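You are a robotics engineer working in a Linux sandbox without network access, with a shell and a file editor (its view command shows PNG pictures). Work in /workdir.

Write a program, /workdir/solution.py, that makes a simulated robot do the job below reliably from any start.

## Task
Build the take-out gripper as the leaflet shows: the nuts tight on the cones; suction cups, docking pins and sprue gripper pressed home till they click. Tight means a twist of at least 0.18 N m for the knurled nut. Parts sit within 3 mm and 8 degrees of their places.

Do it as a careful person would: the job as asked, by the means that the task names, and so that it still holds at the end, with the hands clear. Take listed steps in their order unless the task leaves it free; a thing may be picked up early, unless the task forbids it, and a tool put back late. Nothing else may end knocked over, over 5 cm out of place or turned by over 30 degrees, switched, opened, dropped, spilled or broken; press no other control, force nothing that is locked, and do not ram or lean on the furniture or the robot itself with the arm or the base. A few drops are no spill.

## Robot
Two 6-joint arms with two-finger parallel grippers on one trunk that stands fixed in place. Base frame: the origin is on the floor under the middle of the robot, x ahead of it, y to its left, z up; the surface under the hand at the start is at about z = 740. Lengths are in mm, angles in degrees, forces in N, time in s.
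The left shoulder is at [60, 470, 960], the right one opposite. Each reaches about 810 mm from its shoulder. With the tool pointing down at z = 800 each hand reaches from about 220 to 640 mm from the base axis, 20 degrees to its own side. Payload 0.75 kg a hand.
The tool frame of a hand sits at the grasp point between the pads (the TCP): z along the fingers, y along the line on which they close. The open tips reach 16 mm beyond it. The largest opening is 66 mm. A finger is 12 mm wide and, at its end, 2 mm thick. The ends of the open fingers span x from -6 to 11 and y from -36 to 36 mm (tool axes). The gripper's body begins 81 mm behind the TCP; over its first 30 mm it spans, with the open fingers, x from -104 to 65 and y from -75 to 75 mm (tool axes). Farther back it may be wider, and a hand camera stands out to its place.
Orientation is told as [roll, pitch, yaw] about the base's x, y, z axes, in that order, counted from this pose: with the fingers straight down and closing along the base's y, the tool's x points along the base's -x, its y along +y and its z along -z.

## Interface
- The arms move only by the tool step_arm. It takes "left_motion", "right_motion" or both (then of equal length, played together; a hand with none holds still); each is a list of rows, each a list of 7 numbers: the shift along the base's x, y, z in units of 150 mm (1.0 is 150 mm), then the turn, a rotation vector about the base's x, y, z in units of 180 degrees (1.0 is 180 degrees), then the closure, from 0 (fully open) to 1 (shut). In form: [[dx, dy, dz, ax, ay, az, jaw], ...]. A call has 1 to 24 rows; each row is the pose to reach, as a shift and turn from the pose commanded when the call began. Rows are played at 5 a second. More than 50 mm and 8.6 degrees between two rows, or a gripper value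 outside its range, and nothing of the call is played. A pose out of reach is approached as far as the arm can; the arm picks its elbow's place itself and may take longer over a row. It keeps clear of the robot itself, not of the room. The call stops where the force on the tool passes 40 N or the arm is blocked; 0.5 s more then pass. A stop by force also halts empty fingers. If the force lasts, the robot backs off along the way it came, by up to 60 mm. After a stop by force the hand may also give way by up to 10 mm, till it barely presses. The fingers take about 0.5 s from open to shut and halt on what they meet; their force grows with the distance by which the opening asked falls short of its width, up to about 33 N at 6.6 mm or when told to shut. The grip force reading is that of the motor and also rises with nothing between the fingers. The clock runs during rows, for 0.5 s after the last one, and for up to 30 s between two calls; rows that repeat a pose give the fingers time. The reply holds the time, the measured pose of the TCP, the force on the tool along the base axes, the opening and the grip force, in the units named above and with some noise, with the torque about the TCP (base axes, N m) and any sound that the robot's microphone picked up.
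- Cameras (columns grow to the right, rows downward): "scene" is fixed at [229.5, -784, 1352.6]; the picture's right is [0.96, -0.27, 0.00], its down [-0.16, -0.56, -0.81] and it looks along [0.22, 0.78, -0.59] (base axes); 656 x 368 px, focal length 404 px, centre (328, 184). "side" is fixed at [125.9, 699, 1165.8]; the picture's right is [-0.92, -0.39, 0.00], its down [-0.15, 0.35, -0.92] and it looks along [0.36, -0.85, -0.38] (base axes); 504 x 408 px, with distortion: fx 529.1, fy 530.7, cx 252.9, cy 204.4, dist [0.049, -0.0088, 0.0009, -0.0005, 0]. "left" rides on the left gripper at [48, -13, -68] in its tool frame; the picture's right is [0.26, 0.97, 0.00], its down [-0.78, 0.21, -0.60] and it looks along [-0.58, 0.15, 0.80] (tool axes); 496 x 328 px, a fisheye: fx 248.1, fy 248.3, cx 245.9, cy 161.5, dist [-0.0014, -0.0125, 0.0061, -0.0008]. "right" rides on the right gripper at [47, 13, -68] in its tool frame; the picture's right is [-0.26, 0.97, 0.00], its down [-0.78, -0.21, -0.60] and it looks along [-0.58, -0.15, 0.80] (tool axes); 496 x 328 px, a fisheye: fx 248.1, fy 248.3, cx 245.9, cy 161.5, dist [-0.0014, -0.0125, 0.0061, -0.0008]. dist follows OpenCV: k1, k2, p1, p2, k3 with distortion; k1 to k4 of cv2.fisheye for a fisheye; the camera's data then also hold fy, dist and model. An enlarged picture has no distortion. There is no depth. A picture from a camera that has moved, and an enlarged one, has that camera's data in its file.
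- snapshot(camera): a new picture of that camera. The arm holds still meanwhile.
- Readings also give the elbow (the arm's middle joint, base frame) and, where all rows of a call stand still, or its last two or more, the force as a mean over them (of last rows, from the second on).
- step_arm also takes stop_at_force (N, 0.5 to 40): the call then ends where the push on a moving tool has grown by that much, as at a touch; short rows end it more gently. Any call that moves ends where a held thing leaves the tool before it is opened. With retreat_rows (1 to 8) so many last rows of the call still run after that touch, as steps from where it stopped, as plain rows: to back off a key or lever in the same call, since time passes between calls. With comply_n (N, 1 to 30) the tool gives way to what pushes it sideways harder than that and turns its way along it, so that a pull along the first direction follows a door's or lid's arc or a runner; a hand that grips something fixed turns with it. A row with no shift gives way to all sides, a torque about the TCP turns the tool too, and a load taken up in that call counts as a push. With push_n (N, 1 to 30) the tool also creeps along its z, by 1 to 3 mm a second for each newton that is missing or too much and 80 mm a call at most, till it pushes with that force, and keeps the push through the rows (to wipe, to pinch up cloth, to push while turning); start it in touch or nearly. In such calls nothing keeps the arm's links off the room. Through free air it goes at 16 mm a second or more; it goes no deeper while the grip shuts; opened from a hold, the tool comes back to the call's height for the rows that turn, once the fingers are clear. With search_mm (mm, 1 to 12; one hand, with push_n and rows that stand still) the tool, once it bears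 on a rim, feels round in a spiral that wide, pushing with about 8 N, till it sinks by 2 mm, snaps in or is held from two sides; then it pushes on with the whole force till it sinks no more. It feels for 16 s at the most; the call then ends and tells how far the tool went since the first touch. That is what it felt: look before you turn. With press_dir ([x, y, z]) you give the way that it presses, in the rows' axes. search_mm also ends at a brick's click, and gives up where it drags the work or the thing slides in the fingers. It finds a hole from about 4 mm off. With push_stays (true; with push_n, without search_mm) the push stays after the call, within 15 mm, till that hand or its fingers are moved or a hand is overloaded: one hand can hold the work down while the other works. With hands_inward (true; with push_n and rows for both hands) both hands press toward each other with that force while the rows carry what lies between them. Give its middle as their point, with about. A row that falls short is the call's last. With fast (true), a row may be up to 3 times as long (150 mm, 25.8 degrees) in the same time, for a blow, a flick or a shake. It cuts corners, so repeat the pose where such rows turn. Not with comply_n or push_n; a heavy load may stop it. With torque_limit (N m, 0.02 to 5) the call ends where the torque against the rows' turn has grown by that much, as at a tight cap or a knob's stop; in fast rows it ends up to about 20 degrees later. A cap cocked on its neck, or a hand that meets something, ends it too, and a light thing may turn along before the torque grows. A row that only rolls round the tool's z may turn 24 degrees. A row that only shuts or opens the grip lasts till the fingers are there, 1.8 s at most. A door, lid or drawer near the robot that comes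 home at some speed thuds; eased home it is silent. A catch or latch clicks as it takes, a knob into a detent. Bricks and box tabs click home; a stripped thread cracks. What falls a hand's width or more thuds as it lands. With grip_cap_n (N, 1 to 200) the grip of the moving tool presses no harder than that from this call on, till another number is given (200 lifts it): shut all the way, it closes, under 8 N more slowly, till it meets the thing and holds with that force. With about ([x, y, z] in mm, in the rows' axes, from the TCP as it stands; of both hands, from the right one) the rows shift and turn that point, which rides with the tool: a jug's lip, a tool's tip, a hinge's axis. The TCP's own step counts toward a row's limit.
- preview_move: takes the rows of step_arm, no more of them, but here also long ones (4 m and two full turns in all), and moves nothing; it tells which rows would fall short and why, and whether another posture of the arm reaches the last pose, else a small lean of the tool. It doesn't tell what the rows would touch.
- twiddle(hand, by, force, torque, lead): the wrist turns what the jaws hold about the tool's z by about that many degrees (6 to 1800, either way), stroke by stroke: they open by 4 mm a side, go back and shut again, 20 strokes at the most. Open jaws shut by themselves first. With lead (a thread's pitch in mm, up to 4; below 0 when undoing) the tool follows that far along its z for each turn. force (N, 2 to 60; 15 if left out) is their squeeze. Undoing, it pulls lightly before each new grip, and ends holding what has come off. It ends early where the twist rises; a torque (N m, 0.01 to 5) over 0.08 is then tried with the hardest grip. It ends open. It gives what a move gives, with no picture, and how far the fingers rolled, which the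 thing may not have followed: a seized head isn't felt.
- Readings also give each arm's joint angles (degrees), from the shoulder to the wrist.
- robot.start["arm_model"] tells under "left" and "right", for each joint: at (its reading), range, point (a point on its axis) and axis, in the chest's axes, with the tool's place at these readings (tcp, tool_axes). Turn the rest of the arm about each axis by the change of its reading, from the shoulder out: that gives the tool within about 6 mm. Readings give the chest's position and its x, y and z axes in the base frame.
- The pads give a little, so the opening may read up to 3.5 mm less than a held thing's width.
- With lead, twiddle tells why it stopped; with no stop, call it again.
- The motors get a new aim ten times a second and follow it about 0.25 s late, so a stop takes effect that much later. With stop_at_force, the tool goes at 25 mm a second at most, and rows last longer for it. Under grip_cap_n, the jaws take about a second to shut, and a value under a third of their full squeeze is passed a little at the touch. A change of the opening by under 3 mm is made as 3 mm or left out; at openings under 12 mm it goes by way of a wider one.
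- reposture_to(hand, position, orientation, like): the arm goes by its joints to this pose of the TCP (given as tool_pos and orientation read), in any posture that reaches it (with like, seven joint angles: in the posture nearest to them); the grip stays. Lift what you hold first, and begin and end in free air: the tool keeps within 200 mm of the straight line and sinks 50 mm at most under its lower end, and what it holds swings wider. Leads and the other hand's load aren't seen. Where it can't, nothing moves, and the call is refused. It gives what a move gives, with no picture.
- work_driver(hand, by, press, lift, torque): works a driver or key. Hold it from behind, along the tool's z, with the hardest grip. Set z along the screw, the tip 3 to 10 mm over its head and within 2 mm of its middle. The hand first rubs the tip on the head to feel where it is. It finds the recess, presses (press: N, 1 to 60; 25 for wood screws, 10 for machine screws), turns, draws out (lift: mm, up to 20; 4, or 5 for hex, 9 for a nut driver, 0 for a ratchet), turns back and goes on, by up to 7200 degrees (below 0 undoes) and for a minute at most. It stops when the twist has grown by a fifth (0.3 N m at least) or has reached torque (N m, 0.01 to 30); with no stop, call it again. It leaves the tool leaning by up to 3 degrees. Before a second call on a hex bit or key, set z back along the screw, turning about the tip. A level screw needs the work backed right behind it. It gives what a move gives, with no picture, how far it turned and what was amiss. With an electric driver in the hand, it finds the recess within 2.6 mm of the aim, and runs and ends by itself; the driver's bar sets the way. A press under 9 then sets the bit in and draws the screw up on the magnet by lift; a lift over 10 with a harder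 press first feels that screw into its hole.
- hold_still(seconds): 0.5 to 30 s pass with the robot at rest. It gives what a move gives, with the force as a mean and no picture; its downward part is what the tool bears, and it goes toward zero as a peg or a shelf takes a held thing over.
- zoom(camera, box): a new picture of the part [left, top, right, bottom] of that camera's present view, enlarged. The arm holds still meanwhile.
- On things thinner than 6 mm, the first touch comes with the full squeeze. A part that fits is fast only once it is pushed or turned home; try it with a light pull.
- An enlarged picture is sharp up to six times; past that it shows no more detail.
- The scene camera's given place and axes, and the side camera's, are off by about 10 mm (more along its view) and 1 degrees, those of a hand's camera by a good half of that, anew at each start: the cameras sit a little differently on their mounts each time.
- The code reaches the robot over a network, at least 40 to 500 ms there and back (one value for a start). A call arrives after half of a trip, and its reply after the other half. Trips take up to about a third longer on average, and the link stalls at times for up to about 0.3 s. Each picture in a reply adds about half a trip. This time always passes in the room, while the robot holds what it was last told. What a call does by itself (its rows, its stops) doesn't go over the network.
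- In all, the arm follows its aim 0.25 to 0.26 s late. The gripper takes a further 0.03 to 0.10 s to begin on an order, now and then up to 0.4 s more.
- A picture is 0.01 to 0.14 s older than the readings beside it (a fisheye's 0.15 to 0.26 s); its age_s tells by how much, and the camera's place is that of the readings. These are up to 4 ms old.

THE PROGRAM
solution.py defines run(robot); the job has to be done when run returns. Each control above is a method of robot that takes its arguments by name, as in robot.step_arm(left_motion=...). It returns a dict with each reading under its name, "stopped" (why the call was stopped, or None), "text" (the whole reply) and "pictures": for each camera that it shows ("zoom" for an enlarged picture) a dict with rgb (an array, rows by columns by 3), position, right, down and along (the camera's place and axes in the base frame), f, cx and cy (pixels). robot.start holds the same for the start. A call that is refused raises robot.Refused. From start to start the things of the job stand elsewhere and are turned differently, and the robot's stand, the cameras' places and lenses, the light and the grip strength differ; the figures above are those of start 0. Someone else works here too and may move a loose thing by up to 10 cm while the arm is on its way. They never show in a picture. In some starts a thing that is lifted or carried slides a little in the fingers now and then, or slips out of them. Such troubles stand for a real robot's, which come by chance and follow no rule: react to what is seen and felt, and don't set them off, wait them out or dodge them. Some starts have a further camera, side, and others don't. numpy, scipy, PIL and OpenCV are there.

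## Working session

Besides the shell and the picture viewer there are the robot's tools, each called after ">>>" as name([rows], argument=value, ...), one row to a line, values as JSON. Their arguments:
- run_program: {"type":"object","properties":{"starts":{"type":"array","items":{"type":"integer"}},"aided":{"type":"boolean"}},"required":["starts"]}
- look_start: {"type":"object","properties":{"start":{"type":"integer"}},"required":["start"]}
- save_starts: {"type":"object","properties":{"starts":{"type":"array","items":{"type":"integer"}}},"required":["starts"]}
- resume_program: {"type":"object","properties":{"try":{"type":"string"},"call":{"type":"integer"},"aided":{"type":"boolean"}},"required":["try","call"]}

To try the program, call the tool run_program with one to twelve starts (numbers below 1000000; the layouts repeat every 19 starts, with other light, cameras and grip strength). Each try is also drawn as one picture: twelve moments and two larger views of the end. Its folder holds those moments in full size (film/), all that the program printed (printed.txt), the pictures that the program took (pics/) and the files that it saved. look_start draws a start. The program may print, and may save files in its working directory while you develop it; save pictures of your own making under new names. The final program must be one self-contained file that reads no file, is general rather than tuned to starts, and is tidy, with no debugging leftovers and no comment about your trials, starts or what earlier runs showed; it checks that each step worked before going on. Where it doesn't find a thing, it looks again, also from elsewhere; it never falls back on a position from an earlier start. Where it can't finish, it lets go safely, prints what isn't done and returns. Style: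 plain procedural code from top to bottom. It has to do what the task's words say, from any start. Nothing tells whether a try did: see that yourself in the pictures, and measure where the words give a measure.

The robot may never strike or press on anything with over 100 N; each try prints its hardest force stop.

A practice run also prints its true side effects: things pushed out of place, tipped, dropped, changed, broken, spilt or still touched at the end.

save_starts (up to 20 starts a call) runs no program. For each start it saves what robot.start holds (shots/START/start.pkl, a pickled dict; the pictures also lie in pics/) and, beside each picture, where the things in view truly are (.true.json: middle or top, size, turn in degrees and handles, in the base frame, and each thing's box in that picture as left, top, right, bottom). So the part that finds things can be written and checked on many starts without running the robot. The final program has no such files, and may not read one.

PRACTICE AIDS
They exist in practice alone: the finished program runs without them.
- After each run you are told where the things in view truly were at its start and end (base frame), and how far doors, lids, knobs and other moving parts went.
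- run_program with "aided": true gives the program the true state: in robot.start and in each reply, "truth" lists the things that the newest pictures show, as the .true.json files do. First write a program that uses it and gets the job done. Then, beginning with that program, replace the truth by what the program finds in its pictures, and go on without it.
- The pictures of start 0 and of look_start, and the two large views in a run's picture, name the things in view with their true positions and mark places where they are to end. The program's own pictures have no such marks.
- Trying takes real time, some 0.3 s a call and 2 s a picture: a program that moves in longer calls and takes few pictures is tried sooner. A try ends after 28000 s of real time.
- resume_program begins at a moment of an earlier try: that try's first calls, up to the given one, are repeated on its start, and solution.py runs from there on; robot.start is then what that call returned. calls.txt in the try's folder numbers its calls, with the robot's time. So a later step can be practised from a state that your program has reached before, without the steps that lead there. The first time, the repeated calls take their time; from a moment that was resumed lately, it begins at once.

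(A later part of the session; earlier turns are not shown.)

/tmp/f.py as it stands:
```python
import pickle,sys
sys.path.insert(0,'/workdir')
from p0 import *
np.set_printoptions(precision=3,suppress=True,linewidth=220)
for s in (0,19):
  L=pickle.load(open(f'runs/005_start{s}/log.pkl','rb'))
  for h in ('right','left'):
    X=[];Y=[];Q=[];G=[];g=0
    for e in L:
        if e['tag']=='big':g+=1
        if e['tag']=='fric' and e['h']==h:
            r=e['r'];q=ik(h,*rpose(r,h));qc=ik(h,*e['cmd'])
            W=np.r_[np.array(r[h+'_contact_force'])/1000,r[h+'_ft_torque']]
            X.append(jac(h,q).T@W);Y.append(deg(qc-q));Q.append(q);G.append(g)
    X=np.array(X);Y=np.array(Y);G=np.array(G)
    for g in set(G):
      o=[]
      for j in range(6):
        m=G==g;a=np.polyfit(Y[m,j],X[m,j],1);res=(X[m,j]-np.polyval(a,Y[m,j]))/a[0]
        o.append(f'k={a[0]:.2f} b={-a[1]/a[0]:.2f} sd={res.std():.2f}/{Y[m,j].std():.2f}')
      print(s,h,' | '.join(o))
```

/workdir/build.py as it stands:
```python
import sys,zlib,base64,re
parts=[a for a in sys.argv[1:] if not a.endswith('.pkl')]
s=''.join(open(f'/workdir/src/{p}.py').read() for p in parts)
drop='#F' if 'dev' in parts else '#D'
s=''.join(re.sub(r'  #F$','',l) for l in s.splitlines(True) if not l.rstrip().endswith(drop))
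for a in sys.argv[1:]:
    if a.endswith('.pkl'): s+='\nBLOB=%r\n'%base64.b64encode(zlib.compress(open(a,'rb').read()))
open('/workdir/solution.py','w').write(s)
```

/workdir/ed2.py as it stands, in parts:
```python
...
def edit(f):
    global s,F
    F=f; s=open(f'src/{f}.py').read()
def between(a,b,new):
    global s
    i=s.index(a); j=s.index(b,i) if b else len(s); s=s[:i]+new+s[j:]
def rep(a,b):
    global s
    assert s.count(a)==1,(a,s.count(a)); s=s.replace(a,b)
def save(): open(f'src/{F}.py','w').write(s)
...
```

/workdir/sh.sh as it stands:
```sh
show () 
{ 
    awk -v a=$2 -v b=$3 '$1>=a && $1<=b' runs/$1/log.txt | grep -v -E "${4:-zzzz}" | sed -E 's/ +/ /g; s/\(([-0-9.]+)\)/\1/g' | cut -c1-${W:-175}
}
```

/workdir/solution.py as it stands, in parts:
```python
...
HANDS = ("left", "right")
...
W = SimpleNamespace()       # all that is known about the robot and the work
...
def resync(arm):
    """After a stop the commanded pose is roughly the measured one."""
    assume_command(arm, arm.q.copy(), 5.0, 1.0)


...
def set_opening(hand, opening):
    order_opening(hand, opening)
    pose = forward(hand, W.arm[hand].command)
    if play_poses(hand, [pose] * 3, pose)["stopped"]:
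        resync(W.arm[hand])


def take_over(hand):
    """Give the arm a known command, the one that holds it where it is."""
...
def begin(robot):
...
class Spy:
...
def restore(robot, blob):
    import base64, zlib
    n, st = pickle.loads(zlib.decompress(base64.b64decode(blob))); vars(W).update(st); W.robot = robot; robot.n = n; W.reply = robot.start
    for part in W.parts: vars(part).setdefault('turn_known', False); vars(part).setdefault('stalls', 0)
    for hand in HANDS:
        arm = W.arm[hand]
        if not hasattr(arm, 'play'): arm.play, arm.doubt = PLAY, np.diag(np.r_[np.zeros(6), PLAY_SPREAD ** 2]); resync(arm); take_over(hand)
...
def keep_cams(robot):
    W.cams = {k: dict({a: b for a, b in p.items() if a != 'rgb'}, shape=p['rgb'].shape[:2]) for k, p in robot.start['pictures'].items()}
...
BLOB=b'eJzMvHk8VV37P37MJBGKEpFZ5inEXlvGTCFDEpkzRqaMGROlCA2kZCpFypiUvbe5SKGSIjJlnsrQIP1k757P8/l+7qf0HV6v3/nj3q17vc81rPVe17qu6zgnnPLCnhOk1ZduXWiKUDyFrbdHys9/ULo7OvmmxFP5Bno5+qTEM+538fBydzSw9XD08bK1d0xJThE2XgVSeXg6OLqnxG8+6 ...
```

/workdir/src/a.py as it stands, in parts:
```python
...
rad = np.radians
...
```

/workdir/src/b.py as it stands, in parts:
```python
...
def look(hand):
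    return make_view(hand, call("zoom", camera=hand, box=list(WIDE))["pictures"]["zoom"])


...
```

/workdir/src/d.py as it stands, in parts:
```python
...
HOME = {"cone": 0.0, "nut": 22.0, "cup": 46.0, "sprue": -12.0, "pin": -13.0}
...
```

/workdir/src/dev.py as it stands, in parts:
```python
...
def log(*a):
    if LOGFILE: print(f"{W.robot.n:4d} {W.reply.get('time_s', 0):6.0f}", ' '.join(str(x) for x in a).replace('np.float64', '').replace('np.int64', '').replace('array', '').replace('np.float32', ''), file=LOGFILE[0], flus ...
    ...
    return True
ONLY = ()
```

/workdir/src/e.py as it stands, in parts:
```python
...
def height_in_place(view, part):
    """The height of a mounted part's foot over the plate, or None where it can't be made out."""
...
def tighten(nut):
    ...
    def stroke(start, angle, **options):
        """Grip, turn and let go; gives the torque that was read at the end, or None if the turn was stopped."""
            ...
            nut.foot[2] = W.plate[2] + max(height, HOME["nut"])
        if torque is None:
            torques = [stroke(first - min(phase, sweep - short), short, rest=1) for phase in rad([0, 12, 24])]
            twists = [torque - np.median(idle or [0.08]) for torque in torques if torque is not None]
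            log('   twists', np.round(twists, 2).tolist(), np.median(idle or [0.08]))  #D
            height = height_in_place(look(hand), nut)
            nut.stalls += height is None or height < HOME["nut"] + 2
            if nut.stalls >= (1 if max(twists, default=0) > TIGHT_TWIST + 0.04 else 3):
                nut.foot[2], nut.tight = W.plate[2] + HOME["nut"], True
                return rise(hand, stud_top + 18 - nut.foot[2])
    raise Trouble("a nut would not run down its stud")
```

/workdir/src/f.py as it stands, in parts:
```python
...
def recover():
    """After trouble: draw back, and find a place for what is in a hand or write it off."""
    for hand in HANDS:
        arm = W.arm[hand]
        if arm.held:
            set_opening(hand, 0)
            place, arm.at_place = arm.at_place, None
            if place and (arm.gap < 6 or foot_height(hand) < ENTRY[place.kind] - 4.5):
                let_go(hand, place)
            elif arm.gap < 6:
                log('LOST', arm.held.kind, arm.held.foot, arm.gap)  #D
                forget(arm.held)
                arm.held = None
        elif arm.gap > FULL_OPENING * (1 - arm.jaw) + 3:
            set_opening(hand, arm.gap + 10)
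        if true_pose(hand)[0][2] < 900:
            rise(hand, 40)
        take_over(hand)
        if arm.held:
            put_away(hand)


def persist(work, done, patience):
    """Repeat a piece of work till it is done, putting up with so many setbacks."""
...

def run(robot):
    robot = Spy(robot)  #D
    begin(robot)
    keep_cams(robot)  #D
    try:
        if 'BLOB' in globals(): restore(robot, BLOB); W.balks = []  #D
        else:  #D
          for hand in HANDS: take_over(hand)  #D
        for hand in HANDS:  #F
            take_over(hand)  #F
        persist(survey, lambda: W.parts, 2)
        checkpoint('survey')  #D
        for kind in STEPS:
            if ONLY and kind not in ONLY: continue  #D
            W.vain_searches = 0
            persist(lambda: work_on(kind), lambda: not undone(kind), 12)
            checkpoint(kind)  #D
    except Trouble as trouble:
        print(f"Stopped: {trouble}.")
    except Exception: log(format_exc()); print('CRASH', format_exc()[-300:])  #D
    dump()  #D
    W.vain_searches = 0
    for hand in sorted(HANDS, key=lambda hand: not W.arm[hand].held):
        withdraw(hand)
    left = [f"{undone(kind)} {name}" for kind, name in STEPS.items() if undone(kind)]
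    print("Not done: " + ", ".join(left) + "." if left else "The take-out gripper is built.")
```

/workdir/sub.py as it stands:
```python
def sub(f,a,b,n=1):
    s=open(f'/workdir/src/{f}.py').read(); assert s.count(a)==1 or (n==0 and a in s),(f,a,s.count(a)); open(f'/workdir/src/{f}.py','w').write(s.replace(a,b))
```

```bash
cd /workdir; python3 - <<'EOF'
from ed2 import *
edit('f')
between('def run(robot):','        persist(survey','''def run(robot):
    robot = Spy(robot)  #D
    if 'BLOB' in globals(): restore(robot, BLOB); W.balks = []  #D
    else: begin(robot); keep_cams(robot)  #D
    begin(robot)  #F
    try:
''')
save()
edit('a')
rep('''        resync(W.arm[hand])
''' if False else '''    for hand in HANDS:
        resync(W.arm[hand])
''','''    for hand in HANDS:
        resync(W.arm[hand])
        take_over(hand)
''')
save()
EOF
tail -30 src/f.py; python3 build.py a b b2 c d e dev f runs/023_start132/cp_cone.pkl; sed -i 's/^ONLY = ()/ONLY = ("nut","sprue")/' solution.py
```

```text
    """Leave whatever the hand holds on the table, and go clear of the work."""
    W.arm[hand].failures = 3
    try:
        persist(lambda: put_away(hand) if W.arm[hand].held else park(hand), lambda: parked(hand) and not W.arm[hand].held, 3)
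    except Trouble as trouble:
        print(f"The {hand} hand could not be withdrawn: {trouble}.")


def run(robot):
    robot = Spy(robot)  #D
    if 'BLOB' in globals(): restore(robot, BLOB); W.balks = []  #D
    else: begin(robot); keep_cams(robot)  #D
    begin(robot)  #F
    try:
        persist(survey, lambda: W.parts, 2)
        checkpoint('survey')  #D
        for kind in STEPS:
            if ONLY and kind not in ONLY: continue  #D
            W.vain_searches = 0
            persist(lambda: work_on(kind), lambda: not undone(kind), 12)
            checkpoint(kind)  #D
    except Trouble as trouble:
        print(f"Stopped: {trouble}.")
    except Exception: log(format_exc()); print('CRASH', format_exc()[-300:])  #D
    dump()  #D
    W.vain_searches = 0
    for hand in sorted(HANDS, key=lambda hand: not W.arm[hand].held):
        withdraw(hand)
    left = [f"{undone(kind)} {name}" for kind, name in STEPS.items() if undone(kind)]
    print("Not done: " + ", ".join(left) + "." if left else "The take-out gripper is built.")
```

>>> resume_program(try="023_start132", call=196, aided=true)

```text
start 132: the program ran to its end; ended at 1739 s after 702 calls; force stops 0; side effects: none; picture: runs/025_start132/film.png
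truly, at the start (base frame, mm): stand-off cone middle [342.0, 87.0, 751.0], turned 31.0 degrees; stand-off cone middle [422.0, 37.0, 751.0], turned 107.0 degrees; stand-off cone middle [399.0, 184.0, 751.0], turned -103.0 degrees; stand-off cone middle [560.0, 195.0, 751.0], turned -160.0 degrees; knurled nut middle [422.0, 260.0, 747.0], turned -2.0 degrees; suction cup middle [598.0, -246.0, 753.0], turned 121.0 degrees; knurled nut middle [399.0, 407.0, 747.0], turned -130.0 degrees; suction cup middle [454.0, -196.0, 753.0], turned -36.0 degrees; knurled nut middle [494.0, 228.0, 747.0], turned 122.0 degrees; suction cup middle [527.0, -315.0, 753.0], turned 64.0 degrees; knurled nut middle [495.0, 289.0, 747.0], turned 99.0 degrees; suction cup middle [550.0, -140.0, 753.0], turned -56.0 degrees; docking pin middle [370.0, -40.0, 786.0], turned -90.0 degrees; docking pin middle [370.0, -100.0, 786.0], turned -90.0 degrees; sprue gripper middle [502.0, -175.0, 780.0], turned -8.0 degrees
truly, at the end (base frame, mm): stand-off cone middle [547.0, -3.0, 801.0], turned 51.0 degrees; stand-off cone middle [463.0, -3.0, 801.0], turned 58.0 degrees; stand-off cone middle [463.0, 83.0, 801.0], turned -114.0 degrees; stand-off cone middle [547.0, 84.0, 801.0], turned -131.0 degrees; knurled nut middle [547.0, -4.0, 819.0], turned 82.0 degrees; suction cup middle [598.0, -246.0, 753.0], turned 121.0 degrees; knurled nut middle [463.0, 83.0, 819.0], turned 179.0 degrees; suction cup middle [454.0, -196.0, 753.0], turned -36.0 degrees; knurled nut middle [463.0, -4.0, 819.0], turned 73.0 degrees; suction cup middle [527.0, -315.0, 753.0], turned 64.0 degrees; knurled nut middle [547.0, 83.0, 819.0], turned 94.0 degrees; suction cup middle [550.0, -140.0, 753.0], turned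 -56.0 degrees; docking pin middle [370.0, -40.0, 786.0], turned -90.0 degrees; docking pin middle [370.0, -100.0, 786.0], turned -90.0 degrees; sprue gripper middle [505.0, 40.0, 818.0], turned -90.0 degrees
Not done: 4 suction cup(s) to press home, 2 docking pin(s) to press home.
```

```bash
cd /workdir; . ./sh.sh; grep -c . runs/025_start132/log.txt; grep -E "TROUBLE|TAKE OVER|twists|tighten|CHECK|!!" runs/025_start132/log.txt | cut -c1-170; echo; grep -E "swung|centred" runs/025_start132/log.txt | sed -E 's/ +/ /g' | awk '{printf "%s | ", $0} END {print ""}' | cut -c1-5000
```

```text
583
 198    349 CHECKPOINT survey
 233    409 tighten left [ -0.  90. 300.]
 289    526    !! [] stopped in row 6 (left hand): the torque grew by the amount asked; the commanded pose is now the measured one
 318    565    twists [0.15, 0.2, 0.1] 0.1
 324    570    !! [] stopped in row 3 (left hand): the torque grew by the amount asked; the commanded pose is now the measured one
 339    591    twists [0.3, 0.26, 0.15] 0.1
 373    640 tighten right [-21. 110. 120.]
 465    882    !! [] stopped in row 5 (right hand): the torque grew by the amount asked; the commanded pose is now the measured one
 480    907    twists [0.04, 0.34, 0.15] 0.08499999999999999
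 511    954 tighten left [-21.  20. 120.]
 602   1200    !! [] stopped in row 5 (left hand): the torque grew by the amount asked; the commanded pose is now the measured one
 617   1224    twists [0.12, 0.29, 0.16] 0.08499999999999999
 653   1280 tighten right [-39.  90.  90.]
 786   1573    !! [] stopped in row 2 (right hand): the torque grew by the amount asked; the commanded pose is now the measured one
 804   1599    twists [0.06, -0.05, 0.13] 0.1
 808   1603    !! [] stopped in row 3 (right hand): the torque grew by the amount asked; the commanded pose is now the measured one
 828   1632    twists [0.12, -0.11, 0.11] 0.1
 832   1636    !! [] stopped in row 3 (right hand): the torque grew by the amount asked; the commanded pose is now the measured one
 847   1659    twists [0.05, -0.05, 0.13] 0.1
 849   1662 CHECKPOINT nut
 892   1725    !! ['heard: snap'] None
 897   1733 CHECKPOINT sprue

 243 426 swung [ 1.1 -0.7 0.5] |  248 437 swung [ 0.7 -0.7 1.3] |  253 450 swung [0.7 0.3 0.7] |  258 462 swung [1.4 0.4 1.7] |  264 469 centred [ 0.1 -1.1 -0.8] |  269 480 swung [ 0.6 -0.2 1.4] |  274 494 swung [0.4 0.5 1.2] |  279 508 swung [0.1 1.5 1. ] |  284 521 swung [-0.4 1.9 1.1] |  287 524 centred [ 0.6 -0.3 -0.5] |  293 533 swung [-0.1 -0.9 2.9] |  298 538 centred [-1.3 0.8 -1.9] |  302 544 swung [-0.4 1.3 -2.2] |  307 550 centred [-0.3 0.3 -0.4] |  311 556 swung [-0.9 -2.2 -1.3] |  315 560 centred [-0.3 0.4 -0. ] |  320 566 swung [ 1.9 -1.2 0.3] |  322 568 centred [-0.2 0.2 0.1] |  328 576 swung [-0.5 -0. 0.6] |  332 581 swung [-1.2 -0.3 -0.5] |  336 587 swung [ 0.2 0.2 -0.6] |  382 660 swung [ 0.6 -0.1 -0.6] |  386 671 swung [-0.3 -0.5 -0.8] |  391 683 swung [ 0.4 0.1 -0.3] |  395 695 swung [-0.8 0.4 -0.8] |  400 708 swung [-0. -1. 0.1] |  404 719 swung [ 0. -0.7 -0.1]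 |  409 732 swung [ 0.2 0.5 -0.9] |  413 743 swung [ 0.7 -0.5 -0. ] |  418 757 swung [0.2 0.1 0.3] |  422 769 swung [-0.5 0.7 -0. ] |  427 782 swung [-1.1 -0.6 -0.9] |  431 794 swung [-0.6 -1.4 -0.2] |  436 807 swung [-0.8 -0.1 -0.3] |  440 819 swung [-0.8 0.6 -0.4] |  445 831 swung [-0.1 -0.4 0.2] |  449 844 swung [-0.1 1.1 0.7] |  454 856 swung [ 1.2 -0.1 0.4] |  458 868 swung [-0.1 -0.6 0.4] |  463 881 swung [1.3 0.5 0.8] |  469 890 swung [-0.4 0.3 0. ] |  473 896 swung [-0.2 0. -0.1] |  477 902 swung [-0.1 0.2 0.1] |  519 967 swung [-0.3 0.3 -1.3] |  523 981 swung [ 0.1 1.1 -1.3] |  528 994 swung [-0.4 -0.2 -0.5] |  532 1007 swung [-1.4 0.1 -0. ] |  537 1021 swung [ 0.2 0.1 -1.1] |  541 1034 swung [-0.6 0.2 -0.8] |  546 1046 swung [-1.1 0.9 -0.8] |  550 1058 swung [0.1 0.3 0.1] |  555 1071 swung [-1. -0.5 0.3] |  559 1084 swung [-1.1 -0.1 -0.3] |  564 1097 swung [ 0.4 -0.3 0.3] |  568 1109 swung [-0.2 0.7 0.2] |  573 1122 swung [-0.7 0.1 -1.2] |  577 1135 swung [0.1 0.8 0.1] |  582 1148 swung [-1. -0.1 -0.2] |  586 1161 swung [0.2 0.3 0.8] |  591 1173 swung [-0.6 0.1 0.2] |  595 1186 swung [-0.8 -0.6 -0.5] |  600 1198 swung [-0.1 0.3 -1. ] |  606 1207 swung [-0.4 0.8 -0.6] |  610 1213 swung [-0.9 -1. -0.5] |  614 1220 swung [-0.2 0.1 0.9] |  665 1302 swung [-1.5 -1.7 -6.3] |  672 1310 centred [-0.7 -1. -3.5] |  676 1315 centred [-0.7 -0.6 0.7] |  680 1325 swung [-1.1 0.4 0.1] |  684 1335 swung [-0.4 -0.6 0.2] |  689 1346 swung [ 0.5 -0.3 -0.2] |  693 1356 swung [-1. -0.1 -0.1] |  697 1367 swung [-0.9 -0.4 0.3] |  702 1378 swung [-1.1 0.2 0.8] |  706 1389 swung [-0.4 -0.3 0.8] |  710 1399 swung [-1. 0.3 -0.4] |  715 1410 swung [-0.3 0. -0.4] |  719 1421 swung [-0.4 0.7 -0.2] |  723 1431 swung [-0.3 -0.2 -0.4] |  728 1442 swung [-1.5 1.4 -1. ] |  732 1447 centred [-0.2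 -0.5 -1. ] |  736 1457 swung [ 0.4 -0.1 1.5] |  740 1468 swung [-0. -0.8 -0.8] |  745 1478 swung [ 0.5 -0.2 -0.9] |  749 1489 swung [-1. 0.4 0.4] |  753 1499 swung [0.4 0.3 0.8] |  758 1509 swung [0.6 0.6 0.7] |  762 1519 swung [0.4 0.7 0.5] |  766 1530 swung [ 0.3 -0.9 -0. ] |  771 1540 swung [ 1.1 -0.3 -0.2] |  775 1551 swung [ 0.3 0.3 -0. ] |  779 1561 swung [-0.8 0. -0.2] |  784 1572 swung [ 0. -1.4 -0.3] |  790 1578 swung [-0.9 -0.1 0.8] |  794 1584 swung [-0.3 -0.3 -0.5] |  798 1591 swung [ 0.8 -2. -0.7] |  801 1594 centred [-0.7 0.1 0.5] |  806 1602 swung [ 0.2 -0. -1.6] |  812 1609 swung [ 1.3 -1.6 -0.2] |  817 1614 centred [0.4 0.5 0.5] |  821 1621 swung [ 0.3 -1.2 0.8] |  825 1627 swung [ 0.2 -0. 0.5] |  830 1635 swung [ 0.3 -1.6 -0.7] |  836 1642 swung [-0.3 -0.4 -0.7] |  840 1648 swung [-0.3 -0.6 -0.7] |  844 1654 swung [-0.1 0.3 0.2] | 
```

```bash
cd /workdir; . ./sh.sh; W=200; show 025_start132 775 850 'creep|descend|swung|grip '; echo; show 025_start132 455 482 'creep|descend|swung|grip ' ; show 025_start132 280 342 'creep|descend|swung|grip '
```

```text
 777 1556 stroke 90 err [ 1.1 -0.1 0.7] F [-0.8 -4.5 2.8] Tz 0.08 gap 25.0
 781 1566 stroke 90 err [ 0.1 0.3 -0. ] F [-4. -6. 3.2] Tz 0.17 gap 26.0
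 783 1568 in place nut (([-0. , 0.2, 0.1]), 0.62, 41, 0.72) ('TRUE', [547.0, -4.0, 819.0], 91.0, 0)
 786 1573 !! [] stopped in row 2 (right hand): the torque grew by the amount asked; the commanded pose is now the measured one
 786 1574 stroke 90 err [ 5.8 -6. 0.5] F [-7.4 -4.2 -2.8] Tz -0.33 gap 24.9
 789 1577 in place nut (([ 0.3, -0.1, 0.8]), 0.71, 47, 0.73) ('TRUE', [547.0, -4.0, 819.0], 89.0, 0)
 792 1582 stroke 28 err [ 0.2 -1. 0.3] F [ 7.6 5.6 -0.9] Tz 0.16 gap 25.9
 796 1588 stroke 28 err [ 0.2 -0.9 -0.8] F [ 3.3 3. -0.4] Tz 0.05 gap 25.1
 801 1594 centred [-0.7 0.1 0.5]
 803 1597 stroke 28 err [ 0.6 -0.2 0.5] F [ 1.3 -0.2 1.2] Tz 0.23 gap 25.6
 804 1599 twists [0.06, -0.05, 0.13] 0.1
 805 1599 in place nut (([ 0.4, -0.2, 0.2]), 0.67, 44, 0.75) ('TRUE', [547.0, -4.0, 819.0], 83.0, 0)
 808 1603 !! [] stopped in row 3 (right hand): the torque grew by the amount asked; the commanded pose is now the measured one
 808 1605 stroke 90 err [ 4.8 -5.2 -1.4] F [-3.6 -2.2 -2.5] Tz -0.16 gap 25.1
 811 1607 in place nut (([0.3, 0.1, 0.6]), 0.77, 51, 0.75) ('TRUE', [547.0, -4.0, 819.0], 83.0, 0)
 817 1614 centred [0.4 0.5 0.5]
 819 1618 stroke 28 err [ 0.5 -1.1 0.2] F [6.7 4.6 0.3] Tz 0.22 gap 25.9
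 823 1624 stroke 28 err [ 0.5 -0.4 0.3] F [4.1 3.1 1.6] Tz -0.01 gap 25.1
 827 1630 stroke 28 err [ 0.4 -0.5 0.6] F [-3.4 -5.2 2.7] Tz 0.21 gap 25.5
 828 1632 twists [0.12, -0.11, 0.11] 0.1
 829 1632 in place nut (([ 0.1, -0.2, 0.3]), 0.65, 43, 0.74) ('TRUE', [547.0, -4.0, 819.0], 82.0, 0)
 832 1636 !! [] stopped in row 3 (right hand): the torque grew by the amount asked; the commanded pose is now the measured one
 832 1638 stroke 90 err [ 4.7 -8.6 -0.6] F [-6.3 -4.4 -0.6] Tz -0.23 gap 24.9
 835 1640 in place nut (([0.3, 0. , 0.5]), 0.77, 51, 0.75) ('TRUE', [547.0, -4.0, 819.0], 83.0, 0)
 838 1645 stroke 28 err [ 1. -0.1 -0.4] F [ 6.6 5. -0.2] Tz 0.15 gap 25.9
 842 1651 stroke 28 err [ 0.7 -0.3 -0.2] F [5.2 3.7 0.9] Tz 0.05 gap 25.1
 846 1658 stroke 28 err [ 0.6 -0.2 0.8] F [-0.3 -3. 1.7] Tz 0.23 gap 25.5
 847 1659 twists [0.05, -0.05, 0.13] 0.1
 848 1659 in place nut (([ 0.5, -0.2, 0.4]), 0.68, 45, 0.75) ('TRUE', [547.0, -4.0, 819.0], 82.0, 0)
 849 1662 CHECKPOINT nut
 849 1662 plan sprue [ 498.6 -177.2 740. ] [0. 0. 1.] [ 0. 0. -12.] right score -3.6 shift None z [ 0.3 0.3 -0.9] (([ 0., 0., -12.]), ([0., 0., 1.]))

 456 862 stroke 119 err [0.9 0.5 0.2] F [-3.4 -6.5 2.1] Tz 0.11 gap 25.9
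 460 874 stroke 119 err [0.2 0.8 0.3] F [-5.1 -7.4 2.6] Tz 0.09 gap 25.1
 462 876 in place nut (([0.1, 0.1, 0.4]), 0.76, 50, 0.76) ('TRUE', [463.0, -4.0, 819.0], 101.0, 0)
 465 882 !! [] stopped in row 5 (right hand): the torque grew by the amount asked; the commanded pose is now the measured one
 465 885 stroke 119 err [ 2.1 -1.3 0.9] F [-1.7 -1.2 -3.7] Tz -0.19 gap 24.9
 468 887 in place nut (([0.4, 0.2, 0.3]), 0.79, 52, 0.74) ('TRUE', [463.0, -4.0, 819.0], 84.0, 0)
 471 893 stroke 28 err [ 0.9 -1.4 -0.1] F [6.2 5.6 0.4] Tz 0.12 gap 25.0
 475 899 stroke 28 err [ 0. -2.7 -0.5] F [3.8 3.5 1.9] Tz 0.42 gap 24.9
 479 905 stroke 28 err [ 0.3 -0.8 -0. ] F [5.8 5.2 0. ] Tz 0.23 gap 25.9
 480 907 twists [0.04, 0.34, 0.15] 0.08499999999999999
 481 907 in place nut (([ 0.4, -0.1, 0.3]), 0.88, 58, 0.78) ('TRUE', [463.0, -4.0, 819.0], 73.0, 0)
 482 910 plan nut [491. 289.5 740. ] [0. 0. 1.] [42. 43.5 22. ] left score -1.4 shift None z [ 0.2 -0.2 -1. ] (([42. , 43.5, 22. ]), ([0., 0., 1.]))
 281 515 stroke 299 err [-1.1 0.6 1.1] F [-0.7 -0.1 0. ] Tz 0.08 gap 24.9
 283 517 in place nut (([ 0.5, -0.2, 0.7]), 0.91, 60, 0.65) ('TRUE', [463.0, 83.0, 819.0], -101.0, 0)
 287 524 centred [ 0.6 -0.3 -0.5]
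 289 526 !! [] stopped in row 6 (left hand): the torque grew by the amount asked; the commanded pose is now the measured one
 289 528 stroke 299 err [ 1.7 -0.8 -1. ] F [ 0. -0.5 0.9] Tz -0.4 gap 25.0
 292 531 in place nut (([ 0.1, -0.4, 0.1]), 0.89, 59, 0.66) ('TRUE', [463.0, 83.0, 819.0], -179.0, 0)
 298 538 centred [-1.3 0.8 -1.9]
 300 542 stroke 18 err [ 0.6 0.5 -2. ] F [ 2.1 -2.4 4.2] Tz 0.25 gap 24.9
 307 550 centred [-0.3 0.3 -0.4]
 309 553 stroke 18 err [-0.8 -3.1 -0.5] F [-5.7 4.4 4.2] Tz 0.3 gap 25.4
 315 560 centred [-0.3 0.4 -0. ]
 317 563 stroke 18 err [ 0.5 -0.3 -0.6] F [-5.8 5.1 2.8] Tz 0.2 gap 25.9
 318 565 twists [0.15, 0.2, 0.1] 0.1
 319 565 in place nut (([ 0.1, -0.2, 0.1]), 0.92, 61, 0.67) ('TRUE', [463.0, 83.0, 819.0], 179.0, 0)
 322 568 centred [-0.2 0.2 0.1]
 324 570 !! [] stopped in row 3 (left hand): the torque grew by the amount asked; the commanded pose is now the measured one
 324 571 stroke 299 err [-0.4 -4.4 -1.6] F [ 6. -6. 3.7] Tz -0.17 gap 25.1
 327 574 in place nut (([ 0.2, -0.4, 0.2]), 0.89, 59, 0.68) ('TRUE', [463.0, 83.0, 819.0], -169.0, 0)
 330 579 stroke 18 err [ 0.4 -0.4 0.7] F [-5. 5.6 3.7] Tz 0.4 gap 24.9
 334 584 stroke 18 err [-0.6 -1.7 -0.3] F [-4. 3.4 3.1] Tz 0.36 gap 25.5
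 338 590 stroke 18 err [ 0.5 -0.2 0.8] F [-7.6 7. 3.4] Tz 0.25 gap 25.9
 339 591 twists [0.3, 0.26, 0.15] 0.1
 340 591 in place nut (([-0. , -0.2, 0.3]), 0.92, 61, 0.67) ('TRUE', [463.0, 83.0, 819.0], 179.0, 0)
 341 594 plan nut [488.6 228.5 740. ] [ 0. -0. 1.] [-42. -43.5 22. ] left score -1.4 shift None z [ 0.2 -0.1 -1. ] (([-42. , -43.5, 22. ]), ([0., 0., 1.]))
```

```bash
cd /workdir; python3 - <<'EOF'
from ed2 import *
edit('e')
rep('''                nut.foot[2], nut.tight = W.plate[2] + HOME["nut"], True
''','''                if abs(grip.R[0, 2]) > 0.3:  #D
                    log('   PROOF', np.degrees(np.arcsin(grip.R[0, 2])), [stroke(first, min(sweep, rad(50)), torque_limit=limit) is None for limit in (0.2, 0.27)])  #D
                    [stroke(first - min(phase, sweep - short), short, rest=1) for phase in rad([0, 12, 24])]; height_in_place(look(hand), nut)  #D
                nut.foot[2], nut.tight = W.plate[2] + HOME["nut"], True
''')
save()
EOF
cat sim0.py; cat lay.py; . ./sh.sh; W=220; show 023_start130 958 2000 'creep|steer|plate|inhand|entering|push' | head -120
```

```text
exec(open('/workdir/hard.py').read().split("def about_x")[0])
import itertools
def setup2(s):
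    setup(s); W.places=list_places()
    yaw=0
    for f in glob.glob(f'/workdir/shots/{s%19}/pics/*.true.json'):
        for t in json.load(open(f))['things']:
            if t['name']=='sprue gripper': yaw=rad(t['yaw']+90)
    for p in W.parts: p.R=about_z(yaw) if p.kind=='sprue' else LEVEL; p.place=None
if __name__=='__main__':
  for s in range(19):
    setup2(s); out=[]; t0=time.time()
    for kind in ('cone','nut','sprue','cup','pin'):
        while open_places(kind):
            parts,places,memo=loose_parts(kind),open_places(kind),{}
            M=[[plan_transfer(a,b,TIGHT,memo) for b in places] for a in parts]
            perm=max(itertools.permutations(range(len(parts))),key=lambda pm:sum(M[i][j].score if M[i][j] else -25 for i,j in enumerate(pm)))
            C=[M[i][j] for i,j in enumerate(perm) if M[i][j]]
            if C: m=max(C,key=lambda m:m.score); a,b=m.part,m.place; out.append('%s%d/%.0f'%(m.hand[0],round(np.degrees(np.arcsin(m.grip.R[2,0]))),-m.score))
            else:
                a,b=parts[0],places[perm[0]]
                pk=[h[0] for h in HANDS if any(rate_taking(h,g,a,TIGHT).max()>NEVER for g in GRIPS[kind])]; pt=[h[0] for h in HANDS if any(rate_putting(h,g,b,TIGHT).max()>NEVER for g in GRIPS[kind])]
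                out.append(f"[{kind} take {''.join(pk) or '-'} put {''.join(pt) or '-'}]")
            a.place=b; a.foot,a.R=place_pose(b)
        out.append('|')
    print(s,*out,'%.0fs'%(time.time()-t0),flush=True)
import json,glob,numpy as np
def layout(s):
    T={}
    for f in glob.glob(f'/workdir/shots/{s%19}/pics/*.true.json'):
        for t in json.load(open(f))['things']:
            T[(t['name'],tuple(t['centre']))]=t
    pin=max([k[1] for k in T if k[0]=='docking pin'],key=lambda c:c[1])
    pl=np.array(pin[:2])+[135,80]
    N={'docking pin':'pin','knurled nut':'nut','sprue gripper':'sprue','stand-off cone':'cone','suction cup':'cup'}
    return pl,[(N[k[0]],np.array(k[1][:2])) for k in sorted(T) if k[0] in N]
 958 1670 in place sprue (([ 0.9, 0.5, -1.2]), 0.83, 90, 0.75) ('TRUE', [505.0, 40.0, 818.0], 85.0, 0)
 958 1670 confirm 1.0 0.73
 958 1670 CHECKPOINT sprue
 958 1670 plan cup [604.4 4.8 740. ] [-0. 0. 1.] [42. 43.5 46. ] right score -5.8 shift [ 25.9 -96.6 0. ] z [ 0.3 0.7 -0.6] False
 962 1697 inspect cup [604.4 4.8 740. ] (([ 0.1, -1.5, 0. ]), 0.45, 1.7, 0.84, 0.83, 0.0) ('TRUE', [604.0, 7.0, 753.0], 49.0, 0)
 966 1714 inspect cup [604.4 4.3 740. ] (([-0., -0., 0.]), 0.91, 1.2, 1.0, 0.88, 0.0) ('TRUE', [604.0, 7.0, 753.0], 49.0, 0)
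 975 1742 over bore err [ 0.4 -0.4 7.4] F [-1.2 0.7 2.1] Tz -0.08 gap 0.0
 978 1745 in bore err [ 2.7 -1.8 1.7] F [-2.4 -0.8 4.4] Tz 0.03 gap 0.0
 979 1745 shot side
 980 1746 pressing err [ 2.8 -1.6 2.9] F [-2.7 -1.8 7.4] Tz -0.17 gap 0.0
 981 1751 slid err [-0.4 -2.5 -1.6] F [ 7.4 4.8 -4.4] Tz -0.07 gap 0.0
 982 1751 shot side
 984 1754 plan cup [630.2 -95. 740. ] [-0. -0. 1.] [42. 43.5 46. ] right score -4.8 shift None z [ 0.4 0.6 -0.7] (([42. , 43.5, 46. ]), ([0., 0., 1.]))
 988 1767 TROUBLE a cup was not where it had been seen
 989 1769 search right [630.2 -95. 740. ] [('cup', 1)]
 992 1777 new cup [603.9 2.9 753. ] [-0. -0. 1.] 0.84 ('TRUE', [604.0, 7.0, 753.0], 49.0, 0)
 992 1777 new cup [ 507.5 -208.1 752.3] [-0.4 -0.9 0.3] 0.8 ('TRUE', [508.0, -204.0, 752.0], -17.0, 73)
 992 1777 plan cup [603.9 2.9 740. ] [-0. -0. 1.] [42. 43.5 46. ] right score -4.8 shift [ 25.9 -96.6 0. ] z [ 0.3 0.7 -0.6] False
 994 1798 inspect cup [603.7 3.9 740. ] (([-0., -0., 0.]), 0.74, 1.5, 1.0, 0.7, 0.0) ('TRUE', [604.0, 7.0, 753.0], 49.0, 0)
1001 1812 over bore err [ 0.8 -0.1 6.4] F [-5.2 -3.9 2.5] Tz 0.08 gap 0.0
1003 1814 in bore err [2.3 0. 5.3] F [-0.7 -1.7 4.6] Tz 0.08 gap 0.0
1004 1814 shot side
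1005 1815 pressing err [ 2.3 -0.7 3.4] F [-4.4 -2.5 6.3] Tz 0.01 gap 0.0
1006 1820 slid err [-1.4 -1.9 -1.9] F [ 8. 3.1 -3.3] Tz -0.03 gap 0.0
1007 1820 shot side
1009 1823 plan cup [628.4 -94.9 740. ] [-0. -0. 1.] [42. 43.5 46. ] right score -4.8 shift None z [ 0.4 0.6 -0.7] (([42. , 43.5, 46. ]), ([0., 0., 1.]))
1013 1838 TROUBLE a cup was not where it had been seen
1014 1841 plan cup [ 326.3 -224.4 740. ] [-0. 0. 1.] [ 42. -43.5 46. ] right score -2.9 shift None z [ 0.5 -0.1 -0.8] (([ 42. , -43.5, 46. ]), ([0., 0., 1.]))
1016 1850 inspect cup [ 324.4 -223.8 740. ] (([0., 0., 0.]), 0.84, 1.9, 1.0, 0.94, 0.01) ('TRUE', [325.0, -222.0, 753.0], -168.0, 0)
1022 1857 down err [-1.1 -0.8 0.2] F [-0.6 -2.8 2.4] Tz -0.11 gap 38.0
1023 1858 shut err [-0. 0.2 0.3] F [ 0.4 -0.6 0.8] Tz -0.06 gap 21.5
1029 1867 TROUBLE the cup can't be brought to its place as it is held
1038 1882 aimed [-0. -0.1 11.8]
1046 1896 shot side
1055 1906 aimed [-0.3 -0.3 1.5]
1069 1921 sunk 46.7 err [ 1.2 1. -9.9] [3.6, 3.2, 11.2]
1072 1924 !! ['heard: snap'] None
1077 1931 in place cup (([0.7, 0.2, 0.3]), 0.84, 68, 0.82) ('TRUE', [463.0, 83.0, 849.0], -95.0, 0)
1077 1931 confirm 1.0 0.81
1077 1931 plan cup [ 397. -262.6 740. ] [-0. -0. 1.] [ 42. -43.5 46. ] right score -2.7 shift None z [-0.5 0.3 -0.8] (([ 42. , -43.5, 46. ]), ([0., 0., 1.]))
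1080 1942 inspect cup [ 396.7 -264. 740. ] (([ 0., -0., 0.]), 0.85, 2.0, 1.0, 0.89, 0.0) ('TRUE', [397.0, -261.0, 753.0], 11.0, 0)
1088 1951 down err [-0.4 -0.8 -0.3] F [-0.2 -0.1 1.7] Tz -0.03 gap 37.8
1089 1952 shut err [-0.3 -0.8 -0.4] F [-0.8 0.6 1.4] Tz 0.05 gap 21.5
1103 1972 aimed [ 0.4 -0.8 -0.3]
1116 1992 sunk 46.0 err [ 0.7 -0.4 -10.2] [-4.0, -3.3, 7.2]
1126 2003 in place cup (([ 0.1, -0.3, -0.7]), 0.83, 67, 0.85) ('TRUE', [547.0, -4.0, 848.0], -86.0, 0)
1126 2003 confirm 1.0 0.85
1140 2017 !! ['heard: snap'] None
1143 2021 in place cup (([ 0.2, -0.2, 0.6]), 0.89, 65, 0.91) ('TRUE', [547.0, -4.0, 849.0], -86.0, 0)
1143 2021 confirm 1.0 0.9
1143 2021 in place cup (([ 0.2, -0.2, 0.6]), 0.89, 65, 0.91) ('TRUE', [547.0, -4.0, 849.0], -86.0, 0)
1143 2021 plan cup [ 517.5 -181.8 740. ] [-0. 0. 1.] [-42. -43.5 46. ] right score -4.7 shift None z [ 0.1 0.2 -1. ] (([-42. , -43.5, 46. ]), ([0., 0., 1.]))
1146 2029 TROUBLE a cup was not where it had been seen
1147 2031 search right [ 517.5 -181.8 740. ] [('cup', 1)]
1150 2038 search left [505.6 37.8 789.4] [('cup', 1)]
1154 2050 new cup [604.4 4.6 753. ] [-0. -0. 1.] 1.0 ('TRUE', [604.0, 7.0, 753.0], 49.0, 0)
1154 2050 plan cup [604.4 4.6 740. ] [-0. -0. 1.] [-42. -43.5 46. ] right score -5.0 shift [ 25.9 -96.6 0. ] z [ 0.3 0.7 -0.6] False
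1158 2075 inspect cup [604.4 4.6 740. ] (([-0.7, -0.4, 0. ]), 0.49, 1.9, 0.76, 0.69, 0.0) ('TRUE', [604.0, 7.0, 753.0], 49.0, 0)
1167 2097 over bore err [ 0.8 -0.2 5.4] F [ 0. -0.9 2.7] Tz 0.0 gap 0.0
1169 2099 in bore err [ 2.2 -0.6 5.4] F [4. 1. 6.] Tz 0.36 gap 0.0
1170 2099 shot side
1171 2100 pressing err [ 0.8 -1.7 3.1] F [-3.9 -3. 7.4] Tz -0.04 gap 0.0
1172 2104 slid err [-3.4 -3.6 -5.9] F [ 7.1 4.5 -4.6] Tz -0.05 gap 0.0
1173 2104 shot side
1175 2107 plan cup [626.3 -96.4 740. ] [-0. -0. 1.] [-42. -43.5 46. ] right score -3.3 shift None z [ 0.3 0.5 -0.8] (([-42. , -43.5, 46. ]), ([0., 0., 1.]))
1179 2119 new cup [615.2 -13.9 752.3] [-0.5 -0.8 0.3] 0.88 ('TRUE', [610.0, -9.0, 752.0], 22.0, 73)
1179 2119 TROUBLE a cup was not where it had been seen
1180 2122 plan cup [621.3 -3.1 748.5] [-0.5 -0.8 0.3] [-42. -43.5 46. ] right score 3.3 shift [ 20.7 -77.3 0. ] z [ 0.3 0.7 -0.6] False
1183 2136 inspect cup [621.3 -3.1 748.5] None ('TRUE', [610.0, -9.0, 752.0], 22.0, 73)
1186 2144 inspect cup [621.3 -3.1 748.5] None ('TRUE', [610.0, -9.0, 752.0], 22.0, 73)
1189 2152 inspect cup [621.3 -3.1 748.5] (([-4.4, 7.4, 0. ]), 0.38, 1.1, 1.0, 0.68, 0.15) ('TRUE', [610.0, -9.0, 752.0], 22.0, 73)
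1189 2152 OTHER REST [609.5 -12.5 752.3] [ 0.2 -0.9 0.3] 0.81
1192 2161 inspect cup [606.5 -0.4 748.5] (([ 0.5, -0.1, 0. ]), 0.8, 1.1, 1.0, 0.75, 0.0) ('TRUE', [610.0, -9.0, 752.0], 22.0, 73)
1199 2176 over bore err [-0.4 -0.2 4.5] F [-0.1 -1. 2. ] Tz 0.06 gap 0.0
1200 2176 in bore err [-0.4 -0.6 0.7] F [-2.3 -2.3 1.7] Tz 0.08 gap 0.0
1201 2176 shot side
1202 2178 pressing err [ 0. -2.3 -0.8] F [-5.5 -3.1 4.7] Tz -0.07 gap 0.0
1203 2181 slid err [-1.2 -6.2 -4.1] F [ 7.8 5. -4. ] Tz -0.02 gap 0.0
1204 2181 shot side
1206 2184 plan cup [626.6 -84.4 748.5] [ 0.2 -0.9 0.3] [-42. -43.5 46. ] right score 11.1 shift [ -7.8 -29. 0. ] z [ 0.5 0.3 -0.8] False
1210 2201 new cup [616.5 -41.9 753. ] [ 0. 0. -1.] 0.72 ('TRUE', [617.0, -39.0, 753.0], -12.0, 180)
1210 2201 TROUBLE a cup was not where it had been seen
1211 2204 plan cup [616.5 -41.9 766. ] [ 0. 0. -1.] [-42. -43.5 46. ] right score 8.3 shift [ 11.6 -43.5 0. ] z [ 0.3 0.6 -0.8] False
1213 2212 inspect cup [616.5 -41.9 766. ] (([0.2, 0.4, 0. ]), 0.86, 2.0, 1.0, 0.89, 0.0) ('TRUE', [617.0, -39.0, 753.0], -12.0, 180)
1220 2226 over bore err [0.3 0.1 5.7] F [-5.4 -3.4 1. ] Tz -0.06 gap 0.0
1223 2229 in bore err [-0.2 -0.1 0.7] F [-5.9 -3.3 4.2] Tz 0.02 gap 0.0
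1224 2229 shot side
1225 2230 pressing err [-0.1 -0. -0.2] F [-7.5 -4.5 6.8] Tz 0.02 gap 0.0
1226 2233 slid err [-0.1 -2.8 -4.7] F [ 9.2 4.9 -2. ] Tz -0.03 gap 0.0
1227 2233 shot side
1229 2235 plan cup [628.2 -87.9 766. ] [ 0. -0. -1.] [-42. -43.5 46. ] right score -23.7 shift None z [ 0.4 0.6 -0.7] (([-150. , 60. , -41.5]), ([0. , 1. , 0.3]))
1234 2265 inspect cup [628.2 -87.9 766. ] None ('TRUE', [623.0, -68.0, 752.0], 22.0, 73)
1234 2265 OTHER REST [623.3 -70.6 752.3] [-0.2 0.9 0.3] 0.68
1236 2269 inspect cup [626.5 -82.6 748.5] (([0.4, 0.4, 0. ]), 0.46, 1.5, 1.0, 0.73, 0.0) ('TRUE', [623.0, -68.0, 752.0], 22.0, 73)
1247 2292 over bore err [-0.6 -1.4 1.4] F [-2. -0.8 1.3] Tz -0.02 gap 0.0
1249 2294 in bore err [-0.5 -0.4 -0.3] F [-4.8 -2.7 4.1] Tz 0.07 gap 0.0
1250 2294 shot side
1251 2295 pressing err [-1.5 -0.3 -1.3] F [-3.4 -2.3 6.5] Tz 0.0 gap 0.0
1252 2297 slid err [-1.9 -1.9 -3.4] F [ 7.2 3.8 -3.1] Tz -0.03 gap 0.0
1253 2297 shot side
1255 2300 plan cup [ 632.6 -113.2 748.5] [-0.2 0.9 0.3] [-42. -43.5 46. ] right score 11.2 shift [ -7.8 -29. 0. ] z [ 0.5 0.3 -0.8] False
1258 2311 new cup [622.4 -70.2 752.3] [-0.3 0.9 0.3] 0.61 ('TRUE', [623.0, -68.0, 752.0], 22.0, 73)
1258 2311 TROUBLE a cup was not where it had been seen
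1259 2313 plan cup [625.9 -82.1 748.5] [-0.3 0.9 0.3] [-42. -43.5 46. ] right score 10.8 shift [ 7.8 -29. 0. ] z [ 0.3 0.6 -0.7] False
1261 2319 inspect cup [625.9 -82.1 748.5] (([-0.5, 0.7, 0. ]), 0.47, 2.1, 0.98, 0.82, 0.01) ('TRUE', [623.0, -68.0, 752.0], 22.0, 73)
1271 2334 over bore err [-0.9 -0.4 4. ] F [-5. -2.8 1.3] Tz 0.01 gap 0.0
1273 2336 in bore err [-0.2 0.1 0.4] F [-2.9 -2.5 1.9] Tz 0.08 gap 0.0
1274 2336 shot side
1275 2337 pressing err [-0. -0.1 -0.4] F [-2.4 -1.3 3.3] Tz -0.05 gap 0.0
1276 2339 slid err [-1.1 1. -1.6] F [ 7.8 3.6 -3.7] Tz -0.05 gap 0.0
1277 2339 shot side
1279 2342 plan cup [ 632.1 -109.4 748.5] [-0.3 0.9 0.3] [-42. -43.5 46. ] right score 11.1 shift [ -7.8 -29. 0. ] z [ 0.5 0.3 -0.8] False
1282 2352 new cup [622.7 -69.9 752.3] [-0.3 0.9 0.3] 0.62 ('TRUE', [623.0, -67.0, 752.0], 22.0, 73)
1282 2352 TROUBLE a cup was not where it had been seen
1283 2355 plan cup [626.1 -81.9 748.5] [-0.3 0.9 0.3] [-42. -43.5 46. ] right score 10.8 shift [ 7.8 -29. 0. ] z [ 0.3 0.6 -0.7] False
1285 2362 inspect cup [626.1 -81.9 748.5] (([ 0.4, -0.3, 0. ]), 0.46, 2.1, 0.96, 0.83, 0.02) ('TRUE', [623.0, -67.0, 752.0], 22.0, 73)
1290 2373 over bore err [ 0.7 -0. 7.4] F [-4.5 -3.1 1.9] Tz 0.04 gap 0.0
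1293 2376 in bore err [-0.1 -0. -0.2] F [-5.2 -2.8 3.2] Tz 0.04 gap 0.0
1294 2376 shot side
1295 2377 pressing err [-1.3 -0.5 -1.3] F [-6.5 -4. 4.5] Tz -0.01 gap 0.0
```

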